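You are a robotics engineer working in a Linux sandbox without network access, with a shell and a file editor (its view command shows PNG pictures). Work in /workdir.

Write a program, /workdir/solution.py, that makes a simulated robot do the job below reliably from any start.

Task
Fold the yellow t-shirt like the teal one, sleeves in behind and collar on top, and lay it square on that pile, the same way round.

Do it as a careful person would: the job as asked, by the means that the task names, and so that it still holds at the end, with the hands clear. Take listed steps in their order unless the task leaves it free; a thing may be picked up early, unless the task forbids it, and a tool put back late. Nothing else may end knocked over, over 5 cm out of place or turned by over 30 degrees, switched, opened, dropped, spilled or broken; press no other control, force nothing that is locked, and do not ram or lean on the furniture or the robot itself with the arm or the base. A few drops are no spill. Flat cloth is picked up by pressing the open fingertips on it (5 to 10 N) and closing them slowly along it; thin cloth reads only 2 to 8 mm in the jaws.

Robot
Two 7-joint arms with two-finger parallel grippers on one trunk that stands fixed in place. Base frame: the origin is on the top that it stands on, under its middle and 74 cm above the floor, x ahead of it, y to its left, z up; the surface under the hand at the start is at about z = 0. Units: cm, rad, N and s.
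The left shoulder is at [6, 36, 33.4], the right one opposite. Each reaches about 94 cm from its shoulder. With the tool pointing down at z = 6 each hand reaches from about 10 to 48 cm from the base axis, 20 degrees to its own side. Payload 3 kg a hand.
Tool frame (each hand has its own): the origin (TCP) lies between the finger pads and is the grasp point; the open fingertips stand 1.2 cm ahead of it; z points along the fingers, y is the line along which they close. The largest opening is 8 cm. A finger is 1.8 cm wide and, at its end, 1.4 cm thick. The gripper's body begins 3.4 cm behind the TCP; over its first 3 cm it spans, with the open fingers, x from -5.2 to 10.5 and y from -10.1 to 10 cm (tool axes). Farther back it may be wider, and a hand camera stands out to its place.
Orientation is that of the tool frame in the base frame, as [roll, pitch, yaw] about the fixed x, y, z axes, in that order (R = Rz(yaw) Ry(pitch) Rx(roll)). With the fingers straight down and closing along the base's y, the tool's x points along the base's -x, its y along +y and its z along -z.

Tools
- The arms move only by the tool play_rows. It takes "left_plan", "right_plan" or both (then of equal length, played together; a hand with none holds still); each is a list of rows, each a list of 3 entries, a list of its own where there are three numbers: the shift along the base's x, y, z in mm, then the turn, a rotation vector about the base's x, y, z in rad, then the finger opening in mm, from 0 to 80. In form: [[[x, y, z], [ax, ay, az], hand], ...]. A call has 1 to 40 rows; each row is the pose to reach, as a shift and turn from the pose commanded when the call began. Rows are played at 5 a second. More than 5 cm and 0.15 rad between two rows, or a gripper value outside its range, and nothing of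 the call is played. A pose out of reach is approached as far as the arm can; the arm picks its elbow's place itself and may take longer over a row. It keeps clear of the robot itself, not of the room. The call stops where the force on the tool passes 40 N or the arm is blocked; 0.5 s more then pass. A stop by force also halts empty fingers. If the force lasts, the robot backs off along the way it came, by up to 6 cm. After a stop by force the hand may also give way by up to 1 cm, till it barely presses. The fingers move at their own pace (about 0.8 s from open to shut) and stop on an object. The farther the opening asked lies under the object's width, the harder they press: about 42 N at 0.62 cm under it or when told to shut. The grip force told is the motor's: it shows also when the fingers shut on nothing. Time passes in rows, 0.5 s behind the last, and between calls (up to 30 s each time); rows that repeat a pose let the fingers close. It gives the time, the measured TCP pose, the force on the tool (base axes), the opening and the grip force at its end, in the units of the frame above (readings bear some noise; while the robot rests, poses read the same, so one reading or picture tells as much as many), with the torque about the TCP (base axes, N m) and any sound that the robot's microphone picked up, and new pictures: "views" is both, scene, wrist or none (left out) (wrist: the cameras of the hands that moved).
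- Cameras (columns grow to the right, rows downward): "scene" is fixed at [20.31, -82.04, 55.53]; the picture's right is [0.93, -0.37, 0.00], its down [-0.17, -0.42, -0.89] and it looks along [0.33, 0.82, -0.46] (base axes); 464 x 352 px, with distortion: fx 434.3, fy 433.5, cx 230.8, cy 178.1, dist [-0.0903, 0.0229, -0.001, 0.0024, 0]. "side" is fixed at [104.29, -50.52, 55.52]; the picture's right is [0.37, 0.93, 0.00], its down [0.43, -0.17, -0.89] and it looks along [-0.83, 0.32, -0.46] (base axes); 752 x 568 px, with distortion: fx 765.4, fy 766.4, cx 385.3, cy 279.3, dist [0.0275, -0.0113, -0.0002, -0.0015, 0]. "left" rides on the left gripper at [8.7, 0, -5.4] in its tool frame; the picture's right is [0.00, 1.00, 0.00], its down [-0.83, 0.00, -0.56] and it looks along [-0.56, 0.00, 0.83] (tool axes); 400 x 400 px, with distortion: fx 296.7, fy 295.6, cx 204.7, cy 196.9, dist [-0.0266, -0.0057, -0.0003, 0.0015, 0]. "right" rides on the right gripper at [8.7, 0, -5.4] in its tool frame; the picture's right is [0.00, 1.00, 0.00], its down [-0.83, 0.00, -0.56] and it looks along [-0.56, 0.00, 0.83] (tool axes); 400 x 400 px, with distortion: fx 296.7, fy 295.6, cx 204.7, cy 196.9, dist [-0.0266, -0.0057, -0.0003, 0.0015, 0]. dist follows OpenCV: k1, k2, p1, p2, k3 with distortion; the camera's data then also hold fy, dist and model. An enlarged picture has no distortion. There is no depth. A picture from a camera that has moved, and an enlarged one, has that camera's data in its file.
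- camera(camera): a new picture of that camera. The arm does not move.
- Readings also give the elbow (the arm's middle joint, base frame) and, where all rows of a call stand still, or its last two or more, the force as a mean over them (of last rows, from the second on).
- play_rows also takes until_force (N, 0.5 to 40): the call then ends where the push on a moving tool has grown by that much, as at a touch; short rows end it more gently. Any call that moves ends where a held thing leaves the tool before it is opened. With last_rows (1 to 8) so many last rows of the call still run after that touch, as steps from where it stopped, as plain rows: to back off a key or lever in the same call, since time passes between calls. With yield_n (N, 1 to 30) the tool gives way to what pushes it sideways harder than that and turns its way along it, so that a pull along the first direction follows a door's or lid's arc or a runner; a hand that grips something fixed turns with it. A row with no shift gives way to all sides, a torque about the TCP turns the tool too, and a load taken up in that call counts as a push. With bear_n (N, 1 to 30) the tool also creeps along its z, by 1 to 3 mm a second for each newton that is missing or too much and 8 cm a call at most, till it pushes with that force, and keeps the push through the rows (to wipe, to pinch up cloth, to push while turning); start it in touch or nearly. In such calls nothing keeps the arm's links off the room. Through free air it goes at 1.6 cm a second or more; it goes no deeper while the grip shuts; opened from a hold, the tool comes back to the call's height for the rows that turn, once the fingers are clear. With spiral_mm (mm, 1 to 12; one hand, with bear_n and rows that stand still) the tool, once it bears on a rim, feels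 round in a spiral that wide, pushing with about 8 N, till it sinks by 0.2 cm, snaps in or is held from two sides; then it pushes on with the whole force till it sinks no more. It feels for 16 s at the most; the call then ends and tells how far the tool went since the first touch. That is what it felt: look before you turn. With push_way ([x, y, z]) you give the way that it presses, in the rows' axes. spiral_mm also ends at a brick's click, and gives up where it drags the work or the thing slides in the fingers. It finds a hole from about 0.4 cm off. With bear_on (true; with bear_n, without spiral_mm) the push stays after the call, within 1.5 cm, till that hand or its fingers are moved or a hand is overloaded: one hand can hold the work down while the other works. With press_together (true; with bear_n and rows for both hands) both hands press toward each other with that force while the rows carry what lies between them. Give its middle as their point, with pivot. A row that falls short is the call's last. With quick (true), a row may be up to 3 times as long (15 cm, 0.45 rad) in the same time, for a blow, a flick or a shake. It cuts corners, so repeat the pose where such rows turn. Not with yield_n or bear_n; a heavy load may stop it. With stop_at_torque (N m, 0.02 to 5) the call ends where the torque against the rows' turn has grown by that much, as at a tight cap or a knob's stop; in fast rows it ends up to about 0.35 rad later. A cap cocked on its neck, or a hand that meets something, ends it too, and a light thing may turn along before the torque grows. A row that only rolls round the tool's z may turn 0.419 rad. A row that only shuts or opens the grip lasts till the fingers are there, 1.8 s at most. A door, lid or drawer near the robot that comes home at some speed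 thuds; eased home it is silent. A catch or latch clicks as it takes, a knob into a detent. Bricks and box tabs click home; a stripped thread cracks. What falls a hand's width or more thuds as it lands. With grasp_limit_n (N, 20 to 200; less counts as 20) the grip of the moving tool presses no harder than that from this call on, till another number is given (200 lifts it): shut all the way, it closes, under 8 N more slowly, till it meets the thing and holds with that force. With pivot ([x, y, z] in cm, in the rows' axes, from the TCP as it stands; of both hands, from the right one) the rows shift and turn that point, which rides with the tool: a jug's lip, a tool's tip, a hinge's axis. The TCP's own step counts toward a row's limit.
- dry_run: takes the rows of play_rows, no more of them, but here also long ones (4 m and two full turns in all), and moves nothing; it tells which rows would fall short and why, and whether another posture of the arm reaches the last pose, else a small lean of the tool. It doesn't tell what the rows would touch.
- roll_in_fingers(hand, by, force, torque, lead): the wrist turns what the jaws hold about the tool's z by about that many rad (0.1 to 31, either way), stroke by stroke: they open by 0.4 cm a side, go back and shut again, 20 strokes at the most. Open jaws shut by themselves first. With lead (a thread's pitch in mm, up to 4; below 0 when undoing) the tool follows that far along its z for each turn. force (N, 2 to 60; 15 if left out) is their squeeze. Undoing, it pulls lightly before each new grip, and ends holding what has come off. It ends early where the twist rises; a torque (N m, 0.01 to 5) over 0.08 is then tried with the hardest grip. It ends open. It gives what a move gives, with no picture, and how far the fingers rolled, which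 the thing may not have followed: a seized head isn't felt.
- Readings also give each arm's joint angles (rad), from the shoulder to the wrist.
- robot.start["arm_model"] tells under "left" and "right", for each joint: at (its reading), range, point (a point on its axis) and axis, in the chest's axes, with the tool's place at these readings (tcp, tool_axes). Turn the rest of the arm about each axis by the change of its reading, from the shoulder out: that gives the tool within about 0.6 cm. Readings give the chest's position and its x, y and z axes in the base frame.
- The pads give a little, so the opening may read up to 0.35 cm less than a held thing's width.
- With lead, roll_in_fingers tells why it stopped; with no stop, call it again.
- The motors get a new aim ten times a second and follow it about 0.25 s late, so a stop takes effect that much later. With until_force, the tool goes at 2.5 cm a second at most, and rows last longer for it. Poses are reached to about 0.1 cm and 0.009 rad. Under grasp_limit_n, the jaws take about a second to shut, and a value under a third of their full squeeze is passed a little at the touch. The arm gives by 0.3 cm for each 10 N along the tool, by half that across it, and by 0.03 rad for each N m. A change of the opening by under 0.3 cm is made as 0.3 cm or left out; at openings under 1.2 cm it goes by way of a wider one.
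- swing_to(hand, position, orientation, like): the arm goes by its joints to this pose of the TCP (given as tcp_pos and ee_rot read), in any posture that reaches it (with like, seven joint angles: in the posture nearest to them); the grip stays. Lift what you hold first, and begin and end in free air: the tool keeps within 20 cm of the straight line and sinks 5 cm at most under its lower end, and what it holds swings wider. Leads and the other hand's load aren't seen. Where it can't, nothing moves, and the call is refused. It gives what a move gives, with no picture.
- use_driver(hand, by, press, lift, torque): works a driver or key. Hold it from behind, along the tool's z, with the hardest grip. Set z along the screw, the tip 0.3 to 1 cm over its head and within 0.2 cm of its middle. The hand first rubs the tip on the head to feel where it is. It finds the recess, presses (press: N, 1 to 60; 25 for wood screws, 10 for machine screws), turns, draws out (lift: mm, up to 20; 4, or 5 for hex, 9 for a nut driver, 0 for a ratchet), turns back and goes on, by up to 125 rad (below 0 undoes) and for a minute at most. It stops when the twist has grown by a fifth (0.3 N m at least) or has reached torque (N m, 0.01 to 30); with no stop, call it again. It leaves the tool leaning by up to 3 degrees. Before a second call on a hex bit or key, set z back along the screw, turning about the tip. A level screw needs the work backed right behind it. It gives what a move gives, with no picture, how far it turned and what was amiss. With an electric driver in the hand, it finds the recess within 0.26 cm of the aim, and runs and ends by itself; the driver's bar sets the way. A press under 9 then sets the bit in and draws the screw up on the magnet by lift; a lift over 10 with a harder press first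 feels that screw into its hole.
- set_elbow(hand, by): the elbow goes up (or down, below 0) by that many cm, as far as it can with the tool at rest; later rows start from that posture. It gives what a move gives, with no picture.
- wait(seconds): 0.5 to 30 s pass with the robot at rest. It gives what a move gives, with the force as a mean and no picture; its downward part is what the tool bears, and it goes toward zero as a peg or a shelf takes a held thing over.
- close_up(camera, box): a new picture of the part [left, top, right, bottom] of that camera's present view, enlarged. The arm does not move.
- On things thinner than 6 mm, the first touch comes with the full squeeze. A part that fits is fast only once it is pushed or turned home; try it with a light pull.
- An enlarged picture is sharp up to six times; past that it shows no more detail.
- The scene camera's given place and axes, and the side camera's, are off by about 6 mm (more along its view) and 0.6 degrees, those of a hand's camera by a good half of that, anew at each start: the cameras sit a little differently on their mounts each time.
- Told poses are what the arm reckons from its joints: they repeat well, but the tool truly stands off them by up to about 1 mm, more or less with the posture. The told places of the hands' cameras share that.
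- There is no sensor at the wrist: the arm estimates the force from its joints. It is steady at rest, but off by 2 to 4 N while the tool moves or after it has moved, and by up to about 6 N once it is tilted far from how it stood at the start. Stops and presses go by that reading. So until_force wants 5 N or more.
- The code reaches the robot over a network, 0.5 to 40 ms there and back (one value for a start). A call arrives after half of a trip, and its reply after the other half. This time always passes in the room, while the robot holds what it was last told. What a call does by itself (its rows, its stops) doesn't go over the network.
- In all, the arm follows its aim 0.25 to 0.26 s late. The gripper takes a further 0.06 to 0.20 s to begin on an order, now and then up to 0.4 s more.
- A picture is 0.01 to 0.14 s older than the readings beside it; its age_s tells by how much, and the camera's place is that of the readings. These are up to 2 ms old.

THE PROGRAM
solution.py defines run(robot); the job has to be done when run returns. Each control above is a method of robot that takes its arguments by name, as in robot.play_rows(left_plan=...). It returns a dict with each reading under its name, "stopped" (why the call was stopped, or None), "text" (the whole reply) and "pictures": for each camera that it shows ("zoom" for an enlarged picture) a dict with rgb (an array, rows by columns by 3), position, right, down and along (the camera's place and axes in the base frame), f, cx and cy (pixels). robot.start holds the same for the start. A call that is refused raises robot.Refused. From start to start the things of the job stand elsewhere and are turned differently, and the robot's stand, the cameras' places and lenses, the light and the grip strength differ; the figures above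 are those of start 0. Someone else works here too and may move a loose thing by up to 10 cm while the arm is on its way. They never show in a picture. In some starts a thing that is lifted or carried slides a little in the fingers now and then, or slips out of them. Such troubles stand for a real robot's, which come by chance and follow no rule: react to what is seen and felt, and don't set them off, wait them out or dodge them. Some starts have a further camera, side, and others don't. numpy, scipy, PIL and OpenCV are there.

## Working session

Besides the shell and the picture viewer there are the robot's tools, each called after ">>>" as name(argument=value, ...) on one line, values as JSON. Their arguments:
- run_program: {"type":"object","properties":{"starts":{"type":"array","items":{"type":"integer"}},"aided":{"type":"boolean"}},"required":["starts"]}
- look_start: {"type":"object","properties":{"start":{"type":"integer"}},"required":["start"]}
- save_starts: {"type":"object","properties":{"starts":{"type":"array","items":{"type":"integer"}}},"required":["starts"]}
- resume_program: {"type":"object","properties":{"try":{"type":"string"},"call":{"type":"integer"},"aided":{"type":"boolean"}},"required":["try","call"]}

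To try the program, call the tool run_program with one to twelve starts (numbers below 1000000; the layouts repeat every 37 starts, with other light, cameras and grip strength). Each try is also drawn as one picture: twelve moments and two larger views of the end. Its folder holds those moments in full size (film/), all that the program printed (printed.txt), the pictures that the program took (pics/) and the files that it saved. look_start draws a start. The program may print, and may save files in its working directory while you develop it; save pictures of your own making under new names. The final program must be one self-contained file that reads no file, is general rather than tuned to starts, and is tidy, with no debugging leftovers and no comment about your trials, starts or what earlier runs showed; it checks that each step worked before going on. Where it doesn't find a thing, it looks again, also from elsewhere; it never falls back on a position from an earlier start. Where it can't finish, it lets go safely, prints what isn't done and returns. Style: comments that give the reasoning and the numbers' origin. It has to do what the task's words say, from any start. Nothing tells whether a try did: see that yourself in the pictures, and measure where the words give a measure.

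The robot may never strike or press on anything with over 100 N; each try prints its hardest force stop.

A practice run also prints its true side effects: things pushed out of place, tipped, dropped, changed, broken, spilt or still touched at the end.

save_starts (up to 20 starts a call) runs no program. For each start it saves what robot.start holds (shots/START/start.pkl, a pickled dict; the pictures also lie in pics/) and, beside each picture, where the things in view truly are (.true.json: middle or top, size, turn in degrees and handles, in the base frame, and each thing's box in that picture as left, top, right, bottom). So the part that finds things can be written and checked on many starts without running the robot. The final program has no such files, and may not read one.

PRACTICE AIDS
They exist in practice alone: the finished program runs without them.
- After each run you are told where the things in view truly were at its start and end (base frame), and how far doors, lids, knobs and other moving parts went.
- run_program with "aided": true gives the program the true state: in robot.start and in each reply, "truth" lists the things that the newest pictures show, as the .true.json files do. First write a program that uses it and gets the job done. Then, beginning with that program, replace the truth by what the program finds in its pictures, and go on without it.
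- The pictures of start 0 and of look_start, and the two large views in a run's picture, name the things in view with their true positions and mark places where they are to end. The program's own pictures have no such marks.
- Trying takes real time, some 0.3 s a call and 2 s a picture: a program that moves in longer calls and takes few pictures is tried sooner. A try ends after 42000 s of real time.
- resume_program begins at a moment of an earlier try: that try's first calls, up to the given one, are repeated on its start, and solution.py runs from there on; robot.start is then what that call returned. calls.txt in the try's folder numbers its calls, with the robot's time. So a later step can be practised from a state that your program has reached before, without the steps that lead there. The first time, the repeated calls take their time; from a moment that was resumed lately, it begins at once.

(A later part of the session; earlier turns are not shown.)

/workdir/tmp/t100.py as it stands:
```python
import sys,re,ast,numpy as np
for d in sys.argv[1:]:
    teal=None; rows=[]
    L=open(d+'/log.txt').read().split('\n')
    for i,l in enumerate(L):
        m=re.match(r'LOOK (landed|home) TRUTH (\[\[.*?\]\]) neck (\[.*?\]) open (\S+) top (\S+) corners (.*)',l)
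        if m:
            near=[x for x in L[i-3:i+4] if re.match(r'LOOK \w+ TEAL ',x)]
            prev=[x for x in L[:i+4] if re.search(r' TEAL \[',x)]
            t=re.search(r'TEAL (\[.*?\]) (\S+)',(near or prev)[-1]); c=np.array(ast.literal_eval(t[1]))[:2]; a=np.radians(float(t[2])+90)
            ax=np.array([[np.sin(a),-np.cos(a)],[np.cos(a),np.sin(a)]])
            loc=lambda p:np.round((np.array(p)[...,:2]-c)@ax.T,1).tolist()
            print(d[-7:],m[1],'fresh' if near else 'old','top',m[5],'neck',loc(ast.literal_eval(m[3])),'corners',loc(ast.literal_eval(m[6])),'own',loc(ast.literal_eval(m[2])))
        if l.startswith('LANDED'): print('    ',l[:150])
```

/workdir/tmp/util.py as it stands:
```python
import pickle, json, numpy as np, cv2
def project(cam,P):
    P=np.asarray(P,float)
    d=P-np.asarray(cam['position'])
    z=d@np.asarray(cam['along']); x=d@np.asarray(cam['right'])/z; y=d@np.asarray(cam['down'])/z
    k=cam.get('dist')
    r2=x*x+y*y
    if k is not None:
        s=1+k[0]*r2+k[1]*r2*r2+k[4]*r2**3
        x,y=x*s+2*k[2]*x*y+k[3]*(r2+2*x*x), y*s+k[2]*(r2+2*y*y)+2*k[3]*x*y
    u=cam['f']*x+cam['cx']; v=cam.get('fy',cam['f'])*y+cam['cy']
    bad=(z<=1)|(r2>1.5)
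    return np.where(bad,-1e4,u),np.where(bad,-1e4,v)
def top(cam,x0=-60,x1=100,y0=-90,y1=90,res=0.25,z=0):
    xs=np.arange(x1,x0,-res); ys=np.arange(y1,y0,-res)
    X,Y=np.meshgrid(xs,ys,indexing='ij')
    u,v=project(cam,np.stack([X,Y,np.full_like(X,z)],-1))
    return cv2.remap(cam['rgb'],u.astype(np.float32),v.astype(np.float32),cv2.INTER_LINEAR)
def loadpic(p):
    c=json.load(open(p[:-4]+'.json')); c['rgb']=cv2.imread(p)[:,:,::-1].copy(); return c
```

```bash
cd /workdir; for n in 267 275 309 269 264 265; do echo == $n; awk '/^m[0-9]+ t=/{t=$2} /^(waiting|CONE|WIDE|END LAY|SIDE|TRANSFER|SETBACK|END |FAILED|LANDED|half-laid|strip collar|REPINCH|HOME|PUSH |  limit|NoWay)/{print t, $0}' runs/031_start$n/log.txt | cut -c1-125; done
```

```text
== 267
t=5.1 waiting [0.0, 0.0] 20.11
t=5.1 waiting [-33.0, -0.0] 8.4
t=5.1 waiting [15.0, -0.0] 11.76
t=41.5 PUSH left [-33.0, -0.0] lean 0.0 yaw 1.57 at [10.15, 0.0]
t=58.8 NoWay lay_on_side no place to take the cloth to
t=58.8 NoWay lay_by_hem no place to take the cloth to
t=58.8 NoWay lay_by_shoulders no place to take the cloth to
t=58.8 CONE [33.07, 45.8] lobe 0 0
t=86.5 WIDE [22.86, 28.57] 160 1 sleeve hand left laycost 0.0
t=105.5 NoWay lay_on_side no place to take the cloth to
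t=105.5 NoWay lay_by_hem no place to take the cloth to
t=105.5 NoWay lay_by_shoulders no place to take the cloth to
t=105.5 CONE [45.83, 6.93] cuff -1
t=136.1 WIDE [27.56, 30.14] 130 -1 sleeve hand right laycost 0.0
t=156.8 NoWay lay_on_side no place to take the cloth to
t=156.8 NoWay lay_by_hem no place to take the cloth to
t=156.8   limit shoulders 4.87 1.84
t=169.0 END LAY shoulders [36.47, 19.29] 140 drag 11
t=187.7 NoWay lay_on_side no place to take the cloth to
t=187.7   limit hem 10.27 2.15
t=202.1 END LAY hem [36.77, 20.64] 220 drag 11
t=222.1 NoWay lay_on_side no place to take the cloth to
t=222.1 NoWay lay_by_hem no place to take the cloth to
t=222.1 NoWay lay_by_shoulders no place to take the cloth to
t=222.1 CONE [63.65, 22.08] hem 0
t=255.0 WIDE [21.62, 36.16] 160 -1 sleeve hand right laycost 0.0
t=271.9 NoWay lay_on_side no place to take the cloth to
t=271.9 NoWay lay_by_hem no place to take the cloth to
t=271.9   limit shoulders 3.87 2.65
t=291.7 END LAY shoulders [36.47, 19.29] 140 drag 11
t=328.8 SIDE berth [48.0, 26.0] 320 -1 drag 14 last True
t=349.2 half-laid flaw 0.3 worst 0.91 near [-0.7, -0.9, -0.9, -0.8, -0.8, -0.9, -0.8, -0.6, -0.5, -0.4, -0.3, -0.2] bottom [0
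t=369.3 strip collar 0.17 [0.43, -0.05] -0.02 edges [[7.4, 7.5, 7.7, 7.7, 7.8, 7.8, 7.9, 7.9, 8.0, 8.0, 8.3, 8.2], [7.7, 7.6,
t=376.8 SETBACK stopped in row 3 (left hand): the arm was blocked (arm near the other arm); the commanded pose is now the mea
t=382.6 strip collar 0.17 [0.38, -0.04] -0.02 edges [[7.3, 7.5, 7.7, 7.8, 7.8, 7.9, 7.9, 8.0, 7.9, 7.9, 8.1, 8.2], [7.7, 7.6,
t=390.1 SETBACK stopped in row 3 (left hand): the arm was blocked (arm near the other arm); the commanded pose is now the mea
t=395.7 strip collar 0.18 [0.36, -0.22] -0.02 edges [[7.4, 7.4, 7.5, 7.7, 7.8, 7.8, 7.7, 7.7, 7.8, 7.8, 8.1, 8.1], [7.6, 7.5,
t=425.8 PUSH left [15.1, -0.21] lean 0.0 yaw 1.57 at [-10.15, -0.0]
t=454.5 TRANSFER
t=469.9 LANDED own [[-11.58, -10.02], [9.4, 13.85]] whole [[-10.89, -10.43], [9.5, 12.94]] off 2.4 size [20.98, 23.87] jut 1.
t=469.9 LANDED own [[-11.58, -10.02], [9.4, 13.85]] whole [[-10.89, -10.43], [9.5, 12.94]] off 2.4 size [20.98, 23.87] jut 1.
t=469.9 HOME [-18.55, -0.69] -2.75 0.96
t=477.8 PUSH left [18.49, 1.58] lean 0.45 yaw 1.57 at [-10.69, -0.03]
t=486.5 LANDED own [[-11.49, -10.21], [8.89, 13.84]] whole [[-10.77, -10.52], [9.2, 13.37]] off 2.39 size [20.38, 24.06] jut 
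t=486.5 HOME [-1.01, -1.15] -6.4 0.96
t=486.5 LANDED own [[-11.49, -10.21], [8.89, 13.84]] whole [[-10.77, -10.52], [9.2, 13.37]] off 2.39 size [20.38, 24.06] jut 
t=486.5 END done
== 275
t=4.8 waiting [0.0, 0.0] 20.37
t=4.8 waiting [-36.0, -0.0] 8.83
t=4.8 waiting [15.0, -0.0] 11.06
t=41.3 PUSH left [-36.0, -0.0] lean 0.0 yaw 1.57 at [10.15, 0.0]
t=58.8 NoWay lay_on_side no place to take the cloth to
t=58.8 NoWay lay_by_hem no place to take the cloth to
t=58.8 NoWay lay_by_shoulders no place to take the cloth to
t=58.8 CONE [31.77, 43.11] lobe 0 0
t=90.6 WIDE [24.37, 28.64] 150 1 sleeve hand left laycost 0.0
t=109.1 NoWay lay_on_side no place to take the cloth to
t=109.1 NoWay lay_by_hem no place to take the cloth to
t=109.1   limit shoulders 3.97 1.93
t=123.4 END LAY shoulders [36.47, 19.29] 140 drag 11
t=158.6 SIDE berth [48.0, 26.0] 320 -1 drag 14 last True
t=179.0 half-laid flaw 0.21 worst 1.18 near [-0.1, -0.4, -0.4, -0.4, -0.3, -0.4, -0.4, -0.6, -0.7, -0.9, -1.0, -1.2] bottom [
t=198.1 strip collar 0.14 [-0.21, 0.33] -0.05 edges [[7.5, 7.7, 7.9, 8.3, 8.3, 8.5, 8.3, 8.5, 8.2, 8.2, 8.3, 8.1], [7.9, 7.9,
t=205.3 SETBACK stopped in row 3 (left hand): the arm was blocked (arm near the other arm); the commanded pose is now the mea
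t=210.9 strip collar 0.13 [-0.0, -0.08] -0.06 edges [[7.5, 7.7, 7.9, 8.3, 8.4, 8.5, 8.3, 8.3, 8.2, 8.2, 8.2, 8.0], [7.9, 7.9,
t=218.6 SETBACK stopped in row 3 (right hand): the arm was blocked; the commanded pose is now the measured one
t=226.2 strip collar 0.13 [-0.15, -0.17] -0.04 edges [[7.4, 7.8, 8.0, 8.2, 8.4, 8.4, 8.4, 8.4, 8.2, 8.2, 8.1, 7.9], [8.0, 7.8
t=245.5 REPINCH ['right'] [0.17]
t=267.8 PUSH left [18.28, 0.4] lean 0.0 yaw 1.57 at [-10.15, -0.0]
t=296.6 TRANSFER
t=310.9 LANDED own [[-8.74, -11.54], [10.85, 10.31]] whole [[-8.97, -11.56], [10.21, 10.64]] off 1.4 size [19.6, 21.85] jut 1
t=310.9 LANDED own [[-8.74, -11.54], [10.85, 10.31]] whole [[-8.97, -11.56], [10.21, 10.64]] off 1.4 size [19.6, 21.85] jut 1
t=310.9 HOME [-17.68, 0.34] -2.38 0.81
t=313.3 PUSH left [17.68, 0.39] lean 0.45 yaw 1.57 at [-10.69, -0.02]
t=321.7 LANDED own [[-8.7, -11.3], [10.86, 10.02]] whole [[-9.02, -11.67], [10.18, 10.37]] off 1.43 size [19.56, 21.32] jut 1
t=321.7 HOME [-0.01, 0.42] -1.49 0.79
t=321.7 LANDED own [[-8.7, -11.3], [10.86, 10.02]] whole [[-9.02, -11.67], [10.18, 10.37]] off 1.43 size [19.56, 21.32] jut 1
t=321.7 END done
== 309
t=5.3 waiting [0.0, 0.0] 22.85
t=5.3 waiting [-30.0, -0.0] 7.05
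t=41.7 PUSH left [-30.0, -0.0] lean 0.0 yaw 1.57 at [10.15, -0.0]
t=58.6 NoWay lay_on_side no place to take the cloth to
t=58.6 NoWay lay_by_hem no place to take the cloth to
t=58.6 NoWay lay_by_shoulders no place to take the cloth to
t=58.6 CONE [36.94, 42.4] lobe 0 0
t=90.3 WIDE [27.3, 25.99] 130 1 sleeve hand left laycost 0.0
t=109.0 NoWay lay_on_side no place to take the cloth to
t=109.0   limit hem 3.75 2.39
t=129.0 END LAY hem [39.13, 16.5] 330 drag 11
t=167.3 SIDE berth [48.0, 24.0] 320 -1 drag 14 last True
t=182.8 half-laid flaw 0.27 worst 0.43 near [-0.2, -0.0, -0.0, 0.1, 0.3, 0.2, 0.2, 0.2, 0.2, 0.3, 0.3, 0.4] bottom [-0.4, -0.
t=202.0 strip collar 0.1 [0.51, 0.05] -0.03 edges [[7.8, 8.0, 8.2, 8.4, 8.4, 8.4, 8.4, 8.3, 8.1, 8.3, 8.3, 8.5], [7.6, 8.0, 8
t=209.4 SETBACK stopped in row 3 (left hand): the arm was blocked (arm near the other arm); the commanded pose is now the mea
t=215.2 strip collar 0.12 [0.87, -0.09] -0.04 edges [[7.6, 8.0, 8.2, 8.4, 8.5, 8.5, 8.3, 8.4, 8.2, 8.3, 8.3, 8.5], [7.8, 8.0,
t=246.1 PUSH left [18.18, -0.27] lean 0.0 yaw 1.57 at [-10.15, -0.0]
t=269.5 TRANSFER
t=288.6 LANDED own [[-7.81, -10.98], [11.09, 11.58]] whole [[-8.12, -11.36], [10.49, 11.58]] off 1.64 size [18.89, 22.57] jut
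t=288.6 LANDED own [[-7.81, -10.98], [11.09, 11.58]] whole [[-8.12, -11.36], [10.49, 11.58]] off 1.64 size [18.89, 22.57] jut
t=288.6 HOME [-11.63, -0.79] -1.83 0.66
t=291.4 PUSH left [11.6, 1.17] lean 0.45 yaw 1.57 at [-10.69, -0.02]
t=299.4 LANDED own [[-7.77, -11.3], [11.02, 12.0]] whole [[-8.1, -10.5], [10.34, 12.39]] off 1.68 size [18.79, 23.3] jut 0.41
t=299.4 HOME [0.17, -1.72] -2.02 0.67
t=299.4 LANDED own [[-7.77, -11.3], [11.02, 12.0]] whole [[-8.1, -10.5], [10.34, 12.39]] off 1.68 size [18.79, 23.3] jut 0.41
t=299.4 END done
== 269
t=4.8 waiting [0.0, 0.0] 24.93
t=4.8 waiting [-36.0, -0.0] 17.86
t=4.8 waiting [18.0, -0.0] 8.69
t=40.7 PUSH left [18.0, -0.0] lean 0.0 yaw 1.57 at [-10.15, -0.0]
t=53.5 NoWay lay_on_side no place to take the cloth to
t=53.5 NoWay lay_by_hem no place to take the cloth to
t=53.5 NoWay lay_by_shoulders no place to take the cloth to
t=53.5 CONE [45.92, 54.51] lobe 0 0
t=86.2 WIDE [23.39, 24.24] 170 1 sleeve hand left laycost 0.0
t=105.9 NoWay lay_on_side no place to take the cloth to
t=105.9   limit hem 3.96 2.38
t=120.2 END LAY hem [34.77, 20.64] 220 drag 7
t=159.6 SIDE berth [40.0, 8.0] 40 1 drag 4 last True
t=179.7 half-laid flaw 0.2 worst 1.25 near [-0.6, -0.7, -0.8, -1.0, -0.9, -0.8, -0.8, -0.9, -1.1, -1.0, -1.1, -1.3] bottom [-
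t=200.4 strip collar 0.21 [0.54, 0.05] -0.01 edges [[8.0, 7.9, 7.7, 7.9, 7.9, 8.0, 8.2, 8.3, 8.1, 8.1, 8.0, 8.2], [7.8, 7.9, 
t=234.5 PUSH left [-6.64, 1.1] lean 0.0 yaw 1.57 at [10.15, 0.0]
t=259.6 TRANSFER
t=280.2 LANDED own [[-9.96, -10.97], [8.39, 12.92]] whole [[-9.74, -11.29], [8.71, 11.97]] off 1.47 size [18.35, 23.88] jut 0
t=280.2 LANDED own [[-9.96, -10.97], [8.39, 12.92]] whole [[-9.74, -11.29], [8.71, 11.97]] off 1.47 size [18.35, 23.88] jut 0
t=280.2 HOME [12.19, -0.86] 4.02 0.65
t=283.7 PUSH left [-12.1, 1.71] lean 0.45 yaw -1.57 at [10.69, -0.04]
t=290.9 LANDED own [[-10.3, -11.07], [8.54, 12.9]] whole [[-9.59, -10.3], [8.85, 13.09]] off 1.45 size [18.84, 23.97] jut 1.3
t=290.9 HOME [-0.71, -1.89] 4.75 0.88
t=290.9 LANDED own [[-10.3, -11.07], [8.54, 12.9]] whole [[-9.59, -10.3], [8.85, 13.09]] off 1.45 size [18.84, 23.97] jut 1.3
t=290.9 END done
== 264
t=4.9 waiting [0.0, 0.0] 15.27
t=4.9 waiting [-48.0, -0.0] 15.2
t=4.9 waiting [12.0, -0.0] 8.18
t=41.1 PUSH left [12.0, -0.0] lean 0.0 yaw 1.57 at [-10.15, -0.0]
t=53.6 NoWay lay_on_side no place to take the cloth to
t=53.6 NoWay lay_by_hem no place to take the cloth to
t=53.6 NoWay lay_by_shoulders no place to take the cloth to
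t=53.6 CONE [39.48, 55.62] lobe 0 0
t=85.6 WIDE [23.39, 24.24] 170 1 sleeve hand left laycost 0.0
t=102.6 NoWay lay_on_side no place to take the cloth to
t=102.6 NoWay lay_by_hem no place to take the cloth to
t=102.6   limit shoulders 3.94 1.51
t=134.0 END LAY shoulders [30.47, 12.71] 220 drag 3
t=150.4 NoWay lay_on_side no place to take the cloth to
t=150.4 NoWay lay_by_hem no place to take the cloth to
t=150.4 NoWay lay_by_shoulders no place to take the cloth to
t=150.4 CONE [36.09, -9.92] cuff -1
t=175.9 WIDE [25.62, 24.16] 160 -1 sleeve hand right laycost 0.0
t=195.1 NoWay lay_on_side no place to take the cloth to
t=195.1 NoWay lay_by_hem no place to take the cloth to
t=195.1   limit shoulders 3.94 1.54
t=224.4 END LAY shoulders [39.53, 19.29] 40 drag 7
t=240.2 NoWay lay_on_side no place to take the cloth to
t=240.2 NoWay lay_by_hem no place to take the cloth to
t=240.2 NoWay lay_by_shoulders no place to take the cloth to
t=240.2 CONE [15.77, 18.11] hem 0
t=271.4 WIDE [23.39, 24.24] 170 1 sleeve hand left laycost 0.0
t=289.0 NoWay lay_on_side no place to take the cloth to
t=289.0 NoWay lay_by_hem no place to take the cloth to
t=289.0   limit shoulders 3.94 1.59
t=327.7 NoWay lay_by_shoulders the arms have no way for the next step
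t=327.7 CONE [47.36, 15.6] cuff -1
t=352.8 WIDE [24.73, 23.14] 170 -1 sleeve hand right laycost 0.0
t=372.0 NoWay lay_on_side no place to take the cloth to
t=372.0   limit hem 4.56 1.95
t=381.3 REPINCH ['left'] [0.0]
t=389.9 END LAY hem [33.13, 11.5] 30 drag 7
t=409.4 NoWay lay_on_side no place to take the cloth to
t=409.4   limit hem 10.36 2.23
t=426.1 END LAY hem [32.87, 18.5] 210 drag 7
t=444.7 END capped
== 265
t=5.1 waiting [0.0, 0.0] 13.42
t=5.1 waiting [-48.0, -0.0] 13.67
t=5.1 waiting [12.0, 0.0] 7.66
t=41.4 PUSH left [12.0, 0.0] lean 0.0 yaw 1.57 at [-10.15, -0.0]
t=53.8 NoWay lay_on_side no place to take the cloth to
t=53.8 NoWay lay_by_hem no place to take the cloth to
t=53.8 NoWay lay_by_shoulders no place to take the cloth to
t=53.8 CONE [39.19, 56.98] lobe 0 0
t=81.7 WIDE [25.39, 26.24] 170 1 sleeve hand left laycost 0.0
t=100.8 NoWay lay_on_side no place to take the cloth to
t=100.8 NoWay lay_by_hem no place to take the cloth to
t=100.8   limit shoulders 3.82 2.93
t=115.5 END LAY shoulders [44.71, 31.53] 130 drag 11
t=146.5 SIDE berth [40.0, 8.0] 40 1 drag 4 last True
t=162.4 half-laid flaw 0.22 worst 0.73 near [0.6, 0.6, 0.5, 0.5, 0.4, 0.3, 0.3, 0.1, 0.1, 0.0, 0.1, -0.2] bottom [-0.5, -0.4,
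t=183.7 strip collar 0.17 [-0.2, 0.83] -0.05 edges [[7.2, 7.4, 7.5, 7.5, 7.6, 7.6, 7.8, 8.1, 8.1, 7.9, 8.0, 8.0], [7.0, 7.2, 
t=218.6 PUSH left [-9.47, 0.31] lean 0.0 yaw -1.57 at [10.15, -0.0]
t=241.5 TRANSFER
t=258.1 LANDED own [[-9.36, -13.2], [8.09, 13.05]] whole [[-9.49, -12.39], [8.45, 12.23]] off 1.75 size [17.45, 26.24] jut 1.
t=261.1 PUSH left [9.2, 0.24] lean 0.45 yaw 1.57 at [-10.69, 0.04]
t=271.3 CONE [62.45, 51.05] lobe 0 0
t=301.1 WIDE [25.39, 26.24] 170 1 sleeve hand left laycost 0.0
t=320.4 NoWay lay_on_side no place to take the cloth to
t=320.4 NoWay lay_by_hem no place to take the cloth to
t=320.4 NoWay lay_by_shoulders no place to take the cloth to
t=320.4 CONE [47.27, 12.88] hem 0
t=356.1 WIDE [28.01, 28.7] 140 -1 sleeve hand right laycost 0.0
t=374.6 NoWay lay_on_side no place to take the cloth to
t=374.6 NoWay lay_by_hem no place to take the cloth to
t=374.6 NoWay lay_by_shoulders no place to take the cloth to
t=374.6 CONE [51.5, 18.31] lobe 2 0
t=408.1 WIDE [28.01, 28.7] 140 -1 sleeve hand right laycost 0.0
t=424.9 END capped
```

```bash
cd /workdir && for n in 261 272 260 282 293 280; do echo == $n; awk '/^m[0-9]+ t=/{t=$2} /^(waiting|CONE|WIDE|END LAY|SIDE|TRANSFER|SETBACK|END |FAILED|LANDED|half-laid|strip collar|REPINCH|HOME|PUSH |  limit|NoWay)/{print t, $0}' runs/031_start$n/log.txt | cut -c1-100; done; python tmp/t100.py runs/031_start{267,275,309,269}
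```

```text
== 261
t=5.2 waiting [0.0, 0.0] 25.81
t=5.2 waiting [-30.0, -0.0] 15.6
t=5.2 waiting [12.0, 0.0] 13.09
t=40.9 PUSH left [12.0, 0.0] lean 0.0 yaw 1.57 at [-10.15, -0.0]
t=53.5 NoWay lay_on_side no place to take the cloth to
t=53.5 NoWay lay_by_hem no place to take the cloth to
t=53.5 NoWay lay_by_shoulders no place to take the cloth to
t=53.5 CONE [32.79, 37.76] lobe 0 0
t=90.7 WIDE [24.7, 17.36] 150 -1 sleeve hand right laycost 0.0
t=109.3 NoWay lay_on_side no place to take the cloth to
t=109.3   limit hem 5.2 2.96
t=124.9 END LAY hem [33.36, 6.77] 310 drag 11
t=158.3 SIDE berth [26.0, -6.0] 230 1 drag 9 last True
t=158.9 SETBACK stopped in row 1 (left hand): the force on the tool passed its limit at 40 N (the re
t=169.6 CONE [8.75, 15.62] hem 0
t=180.8 REPINCH ['left'] [0.0]
t=206.9 WIDE [24.7, 17.36] 150 -1 sleeve hand right laycost 0.0
t=225.4 NoWay lay_on_side no place to take the cloth to
t=225.4 NoWay lay_by_hem no place to take the cloth to
t=225.4   limit shoulders 4.88 2.7
t=241.6 REPINCH ['left'] [0.0]
t=250.2 END LAY shoulders [25.0, 9.73] 120 drag 11
t=275.6 NoWay lay_on_side no place to take the cloth to
t=275.6 NoWay lay_by_hem no place to take the cloth to
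t=275.6 NoWay lay_by_shoulders no place to take the cloth to
t=275.6 CONE [27.14, -15.22] hem 0
t=310.3 WIDE [24.7, 17.36] 150 -1 sleeve hand right laycost 0.0
t=329.0 NoWay lay_on_side no place to take the cloth to
t=329.0 NoWay lay_by_hem no place to take the cloth to
t=329.0   limit shoulders 4.88 2.74
t=342.5 END LAY shoulders [25.0, 9.73] 120 drag 11
t=344.6 SETBACK an arm fell short
t=354.1 NoWay lay_on_side no place to take the cloth to
t=354.1 NoWay lay_by_hem no place to take the cloth to
t=354.1 NoWay lay_by_shoulders no place to take the cloth to
t=354.1 CONE [48.34, 3.88] hem 0
t=382.6 WIDE [24.7, 17.36] 150 -1 sleeve hand right laycost 0.0
t=402.1 END capped
== 272
t=4.8 waiting [0.0, 0.0] 20.23
t=4.8 waiting [-30.0, -0.0] 10.43
t=4.8 waiting [15.0, 0.0] 6.84
t=40.4 PUSH left [15.0, 0.0] lean 0.0 yaw 1.57 at [-10.15, 0.0]
t=53.3 NoWay lay_on_side no place to take the cloth to
t=53.3 NoWay lay_by_hem no place to take the cloth to
t=53.3 NoWay lay_by_shoulders no place to take the cloth to
t=53.3 CONE [37.69, 41.7] lobe 0 0
t=88.1 WIDE [27.56, 26.14] 130 -1 sleeve hand right laycost 0.0
t=107.8 NoWay lay_on_side no place to take the cloth to
t=107.8 NoWay lay_by_hem no place to take the cloth to
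t=107.8 NoWay lay_by_shoulders no place to take the cloth to
t=107.8 CONE [32.82, -6.0] hem 0
t=142.8 WIDE [27.56, 26.14] 130 -1 sleeve hand right laycost 0.0
t=159.8 NoWay lay_on_side no place to take the cloth to
t=159.8 NoWay lay_by_hem no place to take the cloth to
t=159.8 NoWay lay_by_shoulders no place to take the cloth to
t=159.8 CONE [54.2, 9.65] lobe 2 0
t=189.6 WIDE [27.56, 26.14] 130 -1 sleeve hand right laycost 0.0
t=208.8 NoWay lay_on_side no place to take the cloth to
t=208.8 NoWay lay_by_hem no place to take the cloth to
t=208.8 NoWay lay_by_shoulders no place to take the cloth to
t=208.8 CONE [51.95, 11.65] lobe 4 0
t=242.0 WIDE [27.56, 26.14] 130 -1 sleeve hand right laycost 0.0
t=261.9 NoWay lay_on_side no place to take the cloth to
t=261.9 NoWay lay_by_hem no place to take the cloth to
t=261.9 NoWay lay_by_shoulders no place to take the cloth to
t=261.9 CONE [45.45, 32.65] lobe 3 0
t=290.0 WIDE [27.56, 26.14] 130 -1 sleeve hand right laycost 0.0
t=308.7 NoWay lay_on_side no place to take the cloth to
t=308.7   limit hem 8.47 2.4
t=319.1 END LAY hem [31.36, 6.77] 310 drag 11
t=338.6 NoWay lay_on_side no place to take the cloth to
t=338.6 NoWay lay_by_hem no place to take the cloth to
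t=338.6   limit shoulders 11.06 2.75
t=356.6 END LAY shoulders [25.0, 9.73] 120 drag 11
t=378.5 END capped
== 260
t=5.3 waiting [0.0, 0.0] 16.4
t=5.3 waiting [-39.0, -0.0] 8.06
t=5.3 waiting [12.0, -0.0] 5.74
t=41.0 PUSH left [12.0, -0.0] lean 0.0 yaw 1.57 at [-10.15, -0.0]
t=53.6 NoWay lay_on_side no place to take the cloth to
t=53.6 NoWay lay_by_hem no place to take the cloth to
t=53.6 NoWay lay_by_shoulders no place to take the cloth to
t=53.6 CONE [33.33, 40.95] lobe 0 0
t=97.9 WIDE [25.56, 28.14] 130 -1 sleeve hand right laycost 0.0
t=117.8 NoWay lay_on_side no place to take the cloth to
t=117.8 NoWay lay_by_hem no place to take the cloth to
t=117.8   limit shoulders 4.26 2.2
t=133.8 END LAY shoulders [28.71, 11.53] 130 drag 11
t=165.3 SIDE berth [26.0, 6.0] 130 -1 drag 9 last True
t=183.1 half-laid flaw 0.29 worst 0.73 near [0.7, 0.6, 0.6, 0.5, 0.3, 0.4, 0.2, 0.1, -0.1, -0.1, -0.
t=207.8 strip collar 0.21 [0.38, -0.09] -0.01 edges [[8.0, 8.2, 8.5, 8.4, 8.4, 8.3, 8.4, 8.4, 8.1, 8
t=242.1 PUSH left [-12.36, 0.52] lean 0.0 yaw 1.57 at [10.15, 0.0]
t=272.4 TRANSFER
t=294.4 LANDED own [[-11.18, -11.9], [11.53, 12.67]] whole [[-10.48, -11.69], [10.78, 12.04]] off 2.
t=297.0 PUSH left [12.24, -0.21] lean 0.45 yaw 1.57 at [-10.69, 0.04]
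t=307.3 CONE [45.38, 27.19] lobe 0 0
t=339.5 WIDE [25.56, 28.14] 130 -1 sleeve hand right laycost 0.0
t=359.8 END capped
== 282
t=5.0 waiting [0.0, 0.0] 18.16
t=5.0 waiting [-36.0, -0.0] 8.71
t=5.0 waiting [12.0, 0.0] 6.46
t=40.9 PUSH left [12.0, 0.0] lean 0.0 yaw 1.57 at [-10.15, -0.0]
t=53.4 NoWay lay_on_side no place to take the cloth to
t=53.4 NoWay lay_by_hem no place to take the cloth to
t=53.4 NoWay lay_by_shoulders no place to take the cloth to
t=53.4 CONE [41.12, 41.52] lobe 0 0
t=90.8 WIDE [21.62, 10.16] 160 -1 sleeve hand right laycost 0.0
t=109.7 NoWay lay_on_side no place to take the cloth to
t=109.7 NoWay lay_by_hem no place to take the cloth to
t=109.7 NoWay lay_by_shoulders no place to take the cloth to
t=109.7 CONE [52.05, 15.07] hem 0
t=136.6 WIDE [21.62, 10.16] 160 -1 sleeve hand right laycost 0.0
t=153.8 NoWay lay_on_side no place to take the cloth to
t=153.8 NoWay lay_by_hem no place to take the cloth to
t=153.8   limit shoulders 5.14 2.07
t=173.0 END LAY shoulders [30.71, 13.53] 130 drag 11
t=206.2 SIDE berth [26.0, 6.0] 130 -1 drag 9 last True
t=223.2 half-laid flaw 0.37 worst 0.82 near [0.8, 0.7, 0.5, 0.4, 0.3, 0.1, -0.1, -0.2, -0.3, -0.5, -
t=247.7 strip collar 0.29 [0.12, 0.01] -0.02 edges [[7.9, 8.0, 8.0, 8.2, 8.3, 8.2, 8.3, 8.2, 8.2, 8.
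t=276.7 PUSH left [-9.63, 0.22] lean 0.0 yaw 1.57 at [10.15, -0.0]
t=303.7 TRANSFER
t=328.5 LANDED own [[-8.43, -13.1], [11.41, 13.01]] whole [[-8.75, -12.27], [10.74, 12.23]] off 1.96
t=328.5 CONE [43.18, 24.61] lobe 0 0
t=356.9 REPINCH ['right'] [0.0]
t=384.5 WIDE [27.56, 28.14] 130 -1 sleeve hand right laycost 0.0
t=405.4 NoWay lay_on_side no place to take the cloth to
t=405.4   limit hem 5.77 7.19
t=405.4 NoWay lay_by_hem no place to take the cloth to
t=405.4 NoWay lay_by_shoulders no place to take the cloth to
t=405.4 CONE [49.15, 17.32] hem 0
t=432.9 WIDE [27.56, 28.14] 130 -1 sleeve hand right laycost 0.0
t=452.4 END capped
== 293
t=5.2 waiting [0.0, 0.0] 45.86
t=5.2 waiting [-33.0, -0.0] 16.44
t=5.2 waiting [15.0, 0.0] 21.47
t=41.7 PUSH left [-33.0, -0.0] lean 0.0 yaw 1.57 at [10.15, -0.0]
t=60.4 NoWay lay_on_side no place to take the cloth to
t=60.4 NoWay lay_by_hem no place to take the cloth to
t=60.4 NoWay lay_by_shoulders no place to take the cloth to
t=60.4 CONE [36.06, 43.33] lobe 0 0
t=92.9 WIDE [20.86, 32.57] 160 1 sleeve hand left laycost 0.0
t=110.8 NoWay lay_on_side no place to take the cloth to
t=110.8   limit hem 5.64 3.87
t=124.7 END LAY hem [36.77, 20.64] 220 drag 11
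t=160.4 SIDE berth [46.0, 30.0] 320 -1 drag 9 last True
t=178.1 half-laid flaw 0.17 worst 0.97 near [1.0, 0.9, 0.7, 0.5, 0.4, 0.3, 0.1, 0.0, -0.1, -0.3, -0.
t=188.5 SETBACK stopped in row 1 (left hand): the force on the tool passed its limit at 40 N (the re
t=200.4 strip collar 0.72 [-0.87, -2.07] -0.07 edges [[12.6, 12.7, 12.6, 12.5, 12.2, 11.9, 11.6, 11.
t=200.4 half-laid flaw 0.3 worst 1.01 near [1.0, 0.9, 0.8, 0.7, 0.6, 0.5, 0.2, 0.1, -0.1, -0.3, -0.4
t=226.6 strip collar 0.19 [0.75, 0.39] -0.08 edges [[8.6, 8.6, 8.8, 8.8, 8.7, 8.6, 8.3, 8.1, 8.2, 8.
t=267.5 PUSH left [14.9, 0.22] lean 0.0 yaw 1.57 at [-10.15, -0.0]
t=290.6 TRANSFER
t=307.0 LANDED own [[-9.99, -11.83], [11.54, 13.37]] whole [[-9.74, -11.67], [10.83, 12.51]] off 2.0
t=313.5 PUSH right [-15.5, -0.05] lean 0.45 yaw -1.57 at [10.69, 0.03]
t=327.4 CONE [19.38, 4.92] lobe 0 0
t=358.1 WIDE [24.7, 33.36] 150 -1 sleeve hand right laycost 0.0
t=378.5 NoWay lay_on_side no place to take the cloth to
t=378.5 NoWay lay_by_hem no place to take the cloth to
t=378.5 NoWay lay_by_shoulders no place to take the cloth to
t=378.5 CONE [46.94, 27.11] lobe 2 0
t=404.6 WIDE [24.7, 33.36] 150 -1 sleeve hand right laycost 0.0
t=422.4 NoWay lay_on_side no place to take the cloth to
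t=422.4 NoWay lay_by_hem no place to take the cloth to
t=422.4 NoWay lay_by_shoulders no place to take the cloth to
t=422.4 CONE [44.6, 9.42] cuff 1
t=449.1 WIDE [24.7, 33.36] 150 -1 sleeve hand right laycost 0.0
t=469.3 END capped
== 280
t=5.3 waiting [0.0, 0.0] 3.53
t=5.3 NoWay lay_on_side no place to take the cloth to
t=5.3 NoWay lay_by_hem no place to take the cloth to
t=5.3 NoWay lay_by_shoulders no place to take the cloth to
t=5.3 CONE [19.75, 23.75] lobe 0 0
t=68.6 WIDE [29.86, -32.44] 220 -1 sleeve hand right laycost 0.0
t=86.3 NoWay lay_on_side no place to take the cloth to
t=86.3 NoWay lay_by_hem no place to take the cloth to
t=86.3 NoWay lay_by_shoulders no place to take the cloth to
t=86.3 CONE [44.72, -19.4] hem 0
t=116.6 WIDE [31.3, -29.99] 230 -1 sleeve hand right laycost 0.0
t=117.2 SETBACK stopped in row 1 (right hand): the force on the tool passed its limit at 40 N (the r
t=141.3 WIDE [26.73, -21.14] 190 1 sleeve hand left laycost 0.0
t=158.0 NoWay lay_on_side no place to take the cloth to
t=158.0 NoWay lay_by_hem no place to take the cloth to
t=158.0 NoWay lay_by_shoulders no place to take the cloth to
t=158.0 CONE [40.75, -43.29] lobe 2 0
t=168.8 SETBACK stopped in row 1 (right hand): the force on the tool passed its limit at 40 N (the r
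t=176.0 NoWay lay_on_side no place to take the cloth to
t=176.0 NoWay lay_by_hem no place to take the cloth to
t=176.0 NoWay lay_by_shoulders no place to take the cloth to
t=176.0 CONE [41.01, -43.55] lobe 3 0
t=203.6 WIDE [28.37, -28.64] 210 -1 sleeve hand right laycost 0.0
t=220.6 NoWay lay_on_side no place to take the cloth to
t=220.6   limit hem 6.98 0.94
t=234.6 END LAY hem [39.02, -3.83] 350 drag 11
t=260.1 NoWay lay_on_side no place to take the cloth to
t=260.1   limit hem 9.78 1.86
t=271.5 END LAY hem [34.34, -10.94] 110 drag 11
t=305.9 SIDE berth [44.0, -12.0] 60 1 drag 9 last True
t=321.5 half-laid flaw 0.35 worst 0.64 near [0.3, 0.2, 0.1, 0.1, -0.0, 0.1, 0.1, -0.0, 0.0, 0.1, 0.5
t=342.3 strip collar 0.14 [-0.53, 0.9] -0.02 edges [[7.5, 7.4, 7.4, 7.5, 7.5, 7.6, 7.7, 7.7, 7.8, 8.
t=385.4 TRANSFER
t=403.5 LANDED own [[-8.7, -12.25], [12.48, 13.31]] whole [[-9.0, -11.85], [11.67, 12.42]] off 3.03 
t=403.5 CONE [37.82, 37.01] lobe 0 0
t=428.4 WIDE [26.73, -21.14] 190 1 sleeve hand left laycost 0.0
t=437.0 SETBACK stopped in row 4 (left hand): the held thing left the tool; the commanded pose is no
t=463.8 WIDE [28.37, -28.64] 210 -1 sleeve hand right laycost 0.0
t=480.1 END capped
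tart267 landed fresh top 7.7 neck [-5.1, 11.6] corners [[7.6, -9.7], [7.0, 12.6], [-12.4, 9.7], [-8.2, -10.6]] own [[-6.9, 8.3], [5.1, 6.7], [-5.0, 8.1], [3.6, 4.7]]
     LANDED own [[-11.58, -10.02], [9.4, 13.85]] whole [[-10.89, -10.43], [9.5, 12.94]] off 2.4 size [20.98, 23.87] jut 1.22
     LANDED own [[-11.58, -10.02], [9.4, 13.85]] whole [[-10.89, -10.43], [9.5, 12.94]] off 2.4 size [20.98, 23.87] jut 1.22
tart267 home fresh top 7.7 neck [-5.2, 11.6] corners [[7.9, -9.6], [6.9, 12.7], [-12.3, 9.3], [-8.1, -10.6]] own [[-6.9, 8.2], [5.1, 6.7], [-5.1, 8.1], [3.5, 4.8]]
     LANDED own [[-11.49, -10.21], [8.89, 13.84]] whole [[-10.77, -10.52], [9.2, 13.37]] off 2.39 size [20.38, 24.06] jut 1.29
     LANDED own [[-11.49, -10.21], [8.89, 13.84]] whole [[-10.77, -10.52], [9.2, 13.37]] off 2.39 size [20.38, 24.06] jut 1.29
tart275 landed fresh top 8.5 neck [-1.7, 9.3] corners [[9.2, -9.8], [10.3, 7.7], [-8.5, 7.7], [-7.3, -10.2]] own [[-4.1, 8.5], [4.5, 8.6], [-4.5, 2.2], [6.2, -1.3]]
     LANDED own [[-8.74, -11.54], [10.85, 10.31]] whole [[-8.97, -11.56], [10.21, 10.64]] off 1.4 size [19.6, 21.85] jut 1.21
     LANDED own [[-8.74, -11.54], [10.85, 10.31]] whole [[-8.97, -11.56], [10.21, 10.64]] off 1.4 size [19.6, 21.85] jut 1.21
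tart275 home fresh top 8.5 neck [-1.6, 9.3] corners [[9.0, -10.0], [10.5, 7.5], [-8.4, 7.8], [-7.4, -10.1]] own [[-4.0, 8.5], [4.7, 8.6], [-4.5, 2.3], [6.2, -1.3]]
     LANDED own [[-8.7, -11.3], [10.86, 10.02]] whole [[-9.02, -11.67], [10.18, 10.37]] off 1.43 size [19.56, 21.32] jut 1.18
     LANDED own [[-8.7, -11.3], [10.86, 10.02]] whole [[-9.02, -11.67], [10.18, 10.37]] off 1.43 size [19.56, 21.32] jut 1.18
tart309 landed fresh top 7.4 neck [0.5, 10.6] corners [[9.0, -10.9], [10.2, 9.2], [-7.4, 10.3], [-7.9, -10.3]] own [[-2.9, 8.1], [4.5, 6.6], [-4.1, 3.0], [7.7, 2.5]]
     LANDED own [[-7.81, -10.98], [11.09, 11.58]] whole [[-8.12, -11.36], [10.49, 11.58]] off 1.64 size [18.89, 22.57] jut 0.85
     LANDED own [[-7.81, -10.98], [11.09, 11.58]] whole [[-8.12, -11.36], [10.49, 11.58]] off 1.64 size [18.89, 22.57] jut 0.85
tart309 home fresh top 7.4 neck [0.5, 10.6] corners [[9.2, -10.9], [10.2, 9.3], [-7.4, 10.3], [-7.8, -10.4]] own [[-2.8, 8.2], [4.6, 6.7], [-4.1, 2.9], [7.7, 2.4]]
     LANDED own [[-7.77, -11.3], [11.02, 12.0]] whole [[-8.1, -10.5], [10.34, 12.39]] off 1.68 size [18.79, 23.3] jut 0.41
     LANDED own [[-7.77, -11.3], [11.02, 12.0]] whole [[-8.1, -10.5], [10.34, 12.39]] off 1.68 size [18.79, 23.3] jut 0.41
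tart269 landed fresh top 7.6 neck [-1.5, 10.9] corners [[8.4, -10.7], [6.2, 10.4], [-10.1, 9.7], [-7.5, -11.0]] own [[-2.6, 7.3], [4.0, 6.9], [-5.7, 0.9], [5.0, 3.3]]
     LANDED own [[-9.96, -10.97], [8.39, 12.92]] whole [[-9.74, -11.29], [8.71, 11.97]] off 1.47 size [18.35, 23.88] jut 0.97
     LANDED own [[-9.96, -10.97], [8.39, 12.92]] whole [[-9.74, -11.29], [8.71, 11.97]] off 1.47 size [18.35, 23.88] jut 0.97
tart269 home fresh top 7.6 neck [-1.7, 10.9] corners [[8.5, -10.6], [6.1, 10.4], [-10.3, 9.6], [-7.4, -11.2]] own [[-2.7, 7.1], [3.9, 7.0], [-5.7, 0.8], [5.0, 3.3]]
     LANDED own [[-10.3, -11.07], [8.54, 12.9]] whole [[-9.59, -10.3], [8.85, 13.09]] off 1.45 size [18.84, 23.97] jut 1.33
     LANDED own [[-10.3, -11.07], [8.54, 12.9]] whole [[-9.59, -10.3], [8.85, 13.09]] off 1.45 size [18.84, 23.97] jut 1.33
```

```bash
cd /workdir && python tmp/t100.py runs/031_start{265,260,282,293,280} | grep -v LANDED; grep -h LANDED runs/031_start{265,260,282,293,280}/log.txt; ls runs/031_start{267,275,309,269,265,260,282,293,280}/pics/*zoom*png; cat tmp/mont.py; cat tmp/watch.py
```

```text
tart265 landed fresh top 7.9 neck [-1.1, 10.7] corners [[8.1, -10.2], [6.1, 11.6], [-9.0, 8.6], [-6.6, -11.8]] own [[-2.1, 5.5], [2.2, 5.5], [-7.2, 1.5], [5.5, 2.7]]
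tart260 landed fresh top 8.0 neck [-2.9, 10.7] corners [[9.6, -9.8], [9.9, 10.0], [-10.6, 9.7], [-7.8, -11.5]] own [[-6.1, 5.1], [11.1, 5.7], [-2.5, 6.7], [4.1, 2.7]]
tart282 landed fresh top 7.6 neck [-0.3, 11.4] corners [[9.2, -11.0], [10.9, 9.4], [-7.9, 10.3], [-7.2, -10.8]] own [[-5.1, 5.4], [5.3, 3.9], [-2.0, 5.3], [5.4, 6.1]]
tart293 landed fresh top 7.4 neck [-0.6, 12.2] corners [[9.9, -10.0], [9.9, 11.1], [-9.4, 10.7], [-7.4, -11.2]] own [[-7.0, 4.2], [7.9, 4.5], [-3.1, 6.1], [4.3, 4.8]]
tart280 landed fresh top 7.6 neck [2.6, 11.3] corners [[9.0, -10.4], [12.2, 10.0], [-7.3, 10.5], [-6.8, -11.0]] own [[-4.4, 5.3], [6.3, 7.4], [-2.1, 8.0], [6.3, 5.1]]
LANDED own [[-9.36, -13.2], [8.09, 13.05]] whole [[-9.49, -12.39], [8.45, 12.23]] off 1.75 size [17.45, 26.24] jut 1.38
LANDED own [[-11.18, -11.9], [11.53, 12.67]] whole [[-10.48, -11.69], [10.78, 12.04]] off 2.08 size [22.72, 24.57] jut 1.67
LANDED own [[-8.43, -13.1], [11.41, 13.01]] whole [[-8.75, -12.27], [10.74, 12.23]] off 1.96 size [19.84, 26.11] jut 0.9
LANDED own [[-9.99, -11.83], [11.54, 13.37]] whole [[-9.74, -11.67], [10.83, 12.51]] off 2.09 size [21.53, 25.2] jut 1.54
LANDED own [[-8.7, -12.25], [12.48, 13.31]] whole [[-9.0, -11.85], [11.67, 12.42]] off 3.03 size [21.18, 25.56] jut 1.13
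runs/031_start260/pics/162_zoom.png
runs/031_start260/pics/164_zoom.png
runs/031_start265/pics/149_zoom.png
runs/031_start265/pics/151_zoom.png
runs/031_start267/pics/253_zoom.png
runs/031_start267/pics/255_zoom.png
runs/031_start269/pics/151_zoom.png
runs/031_start269/pics/153_zoom.png
runs/031_start275/pics/179_zoom.png
runs/031_start275/pics/181_zoom.png
runs/031_start280/pics/229_zoom.png
runs/031_start280/pics/231_zoom.png
runs/031_start282/pics/182_zoom.png
runs/031_start282/pics/184_zoom.png
runs/031_start293/pics/185_zoom.png
runs/031_start293/pics/187_zoom.png
runs/031_start309/pics/161_zoom.png
runs/031_start309/pics/163_zoom.png
import sys,cv2,numpy as np
def mont(files,out,cols=4,h=400):
    ims=[]
    for f in files:
        im=cv2.imread(f)
        if im is None: continue
        s=h/im.shape[0]; im=cv2.resize(im,(int(im.shape[1]*s),h),interpolation=cv2.INTER_AREA if s<1 else cv2.INTER_CUBIC)
        p=f.split('/'); lab=(p[1].split('_',1)[-1].replace('start','s')+' ' if len(p)>2 else '')+p[-1][:-4]
        cv2.putText(im,lab,(4,14),0,0.45,(0,0,0),3); cv2.putText(im,lab,(4,14),0,0.45,(255,255,255),1); ims.append(im)
    rows=[np.hstack(ims[i:i+cols]) for i in range(0,len(ims),cols)]
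    W=max(r.shape[1] for r in rows)
    cv2.imwrite(out,np.vstack([np.pad(r,((0,0),(0,W-r.shape[1]),(0,0))) for r in rows]))
if __name__=='__main__': mont(sys.argv[3:],'/workdir/tmp/a.png',int(sys.argv[1]),int(sys.argv[2]))
import sys,glob,os,re,ast,numpy as np,cv2
sys.path.insert(0,'/workdir/dev'); sys.path.insert(0,'/workdir/tmp')
from a_core import *
import util
def entries(d,pat):
    out=[];last=None
    for l in open(d+'/log.txt'):
        m=re.match(r'(.*) PICS (\d+)',l)
        if m and re.search(pat,m.group(1)): last=[m.group(1),m.group(2),None]; out.append(last)
        elif m: last=None
        m=re.match(r'(.*) TRUTH (\[\[.*\]\]) neck (\[.*?\])',l)
        if m and last: last[2]=ast.literal_eval(m.group(2))+[ast.literal_eval(m.group(3))]
    keep=[]
    for e in out:
        if keep and e[2] and keep[-1][2] and abs(np.array(e[2])-keep[-1][2]).max()<1.0 and e[0]==keep[-1][0]: continue
        keep.append(e)
    return keep
def view(a,c,half,n,z=0.5):
    res=2*half/n; g=(np.arange(n)*res-half)
    P=np.array(c)+(-g)[:,None,None]*unit(0.)+g[None,:,None]*unit(-np.pi/2)
    u,v=project(a,np.dstack([P,np.full((n,n),z)])); im=cv2.remap(a['rgb'],u,v,cv2.INTER_CUBIC)
    ok=im.sum(-1)>0
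    return np.ascontiguousarray(np.clip(im*(170/np.percentile(im[ok],85)),0,255).astype(np.uint8))
def load(d,num):
    return [util.loadpic(f) for k in (num,'%03d'%(int(num)-1)) for f in glob.glob(f'{d}/pics/{k}_*.png') if 'left' in f or 'right' in f]
if __name__=='__main__':
    pat,cols,n=sys.argv[1],int(sys.argv[2]),int(sys.argv[3]); half=float(os.environ.get('HALF',32))
    ims=[]
    for d in sys.argv[4:]:
        for tag,num,tr in entries(d,pat):
            for a in load(d,num)[:1]:
                z=5.5 if 'END' in tag else 0.5
                g=Grid((35,-5),60,0.5); m=largest(g.sample(a,is_yellow(a['rgb']),z)>0.5); p=g.xy[m]; c=(p.max(0)+p.min(0))/2 if len(p) else np.array((35,0))
                im=view(a,c,half,n,z); cv2.putText(im,d.split('_start')[1]+' '+num+' '+tag.split()[-1],(4,14),0,0.5,(255,255,255))
                for name,q in zip(('H2','H1','S1','S2','N'),tr or []):
                    u,v=int((half-(q[1]-c[1]))*n/2/half),int((half-(q[0]-c[0]))*n/2/half)
                    col=(255,0,255) if q[2]<4 and q[2]>-1 else (0,255,255)
                    cv2.circle(im,(u,v),2,col,-1); cv2.putText(im,name,(u+3,v-3),0,0.35,col)
                ims.append(im)
    ims+=[np.zeros_like(ims[0])]*(-len(ims)%cols)
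    cv2.imwrite('/workdir/tmp/a.png',np.vstack([np.hstack(ims[i:i+cols]) for i in range(0,len(ims),cols)])[:,:,::-1])
```

```bash
cd /workdir && python tmp/mont.py 4 300 $(for n in 267 275 309 269 265 260 282 293; do ls runs/031_start$n/pics/*zoom*png; done)
```

```text
(no output)
```

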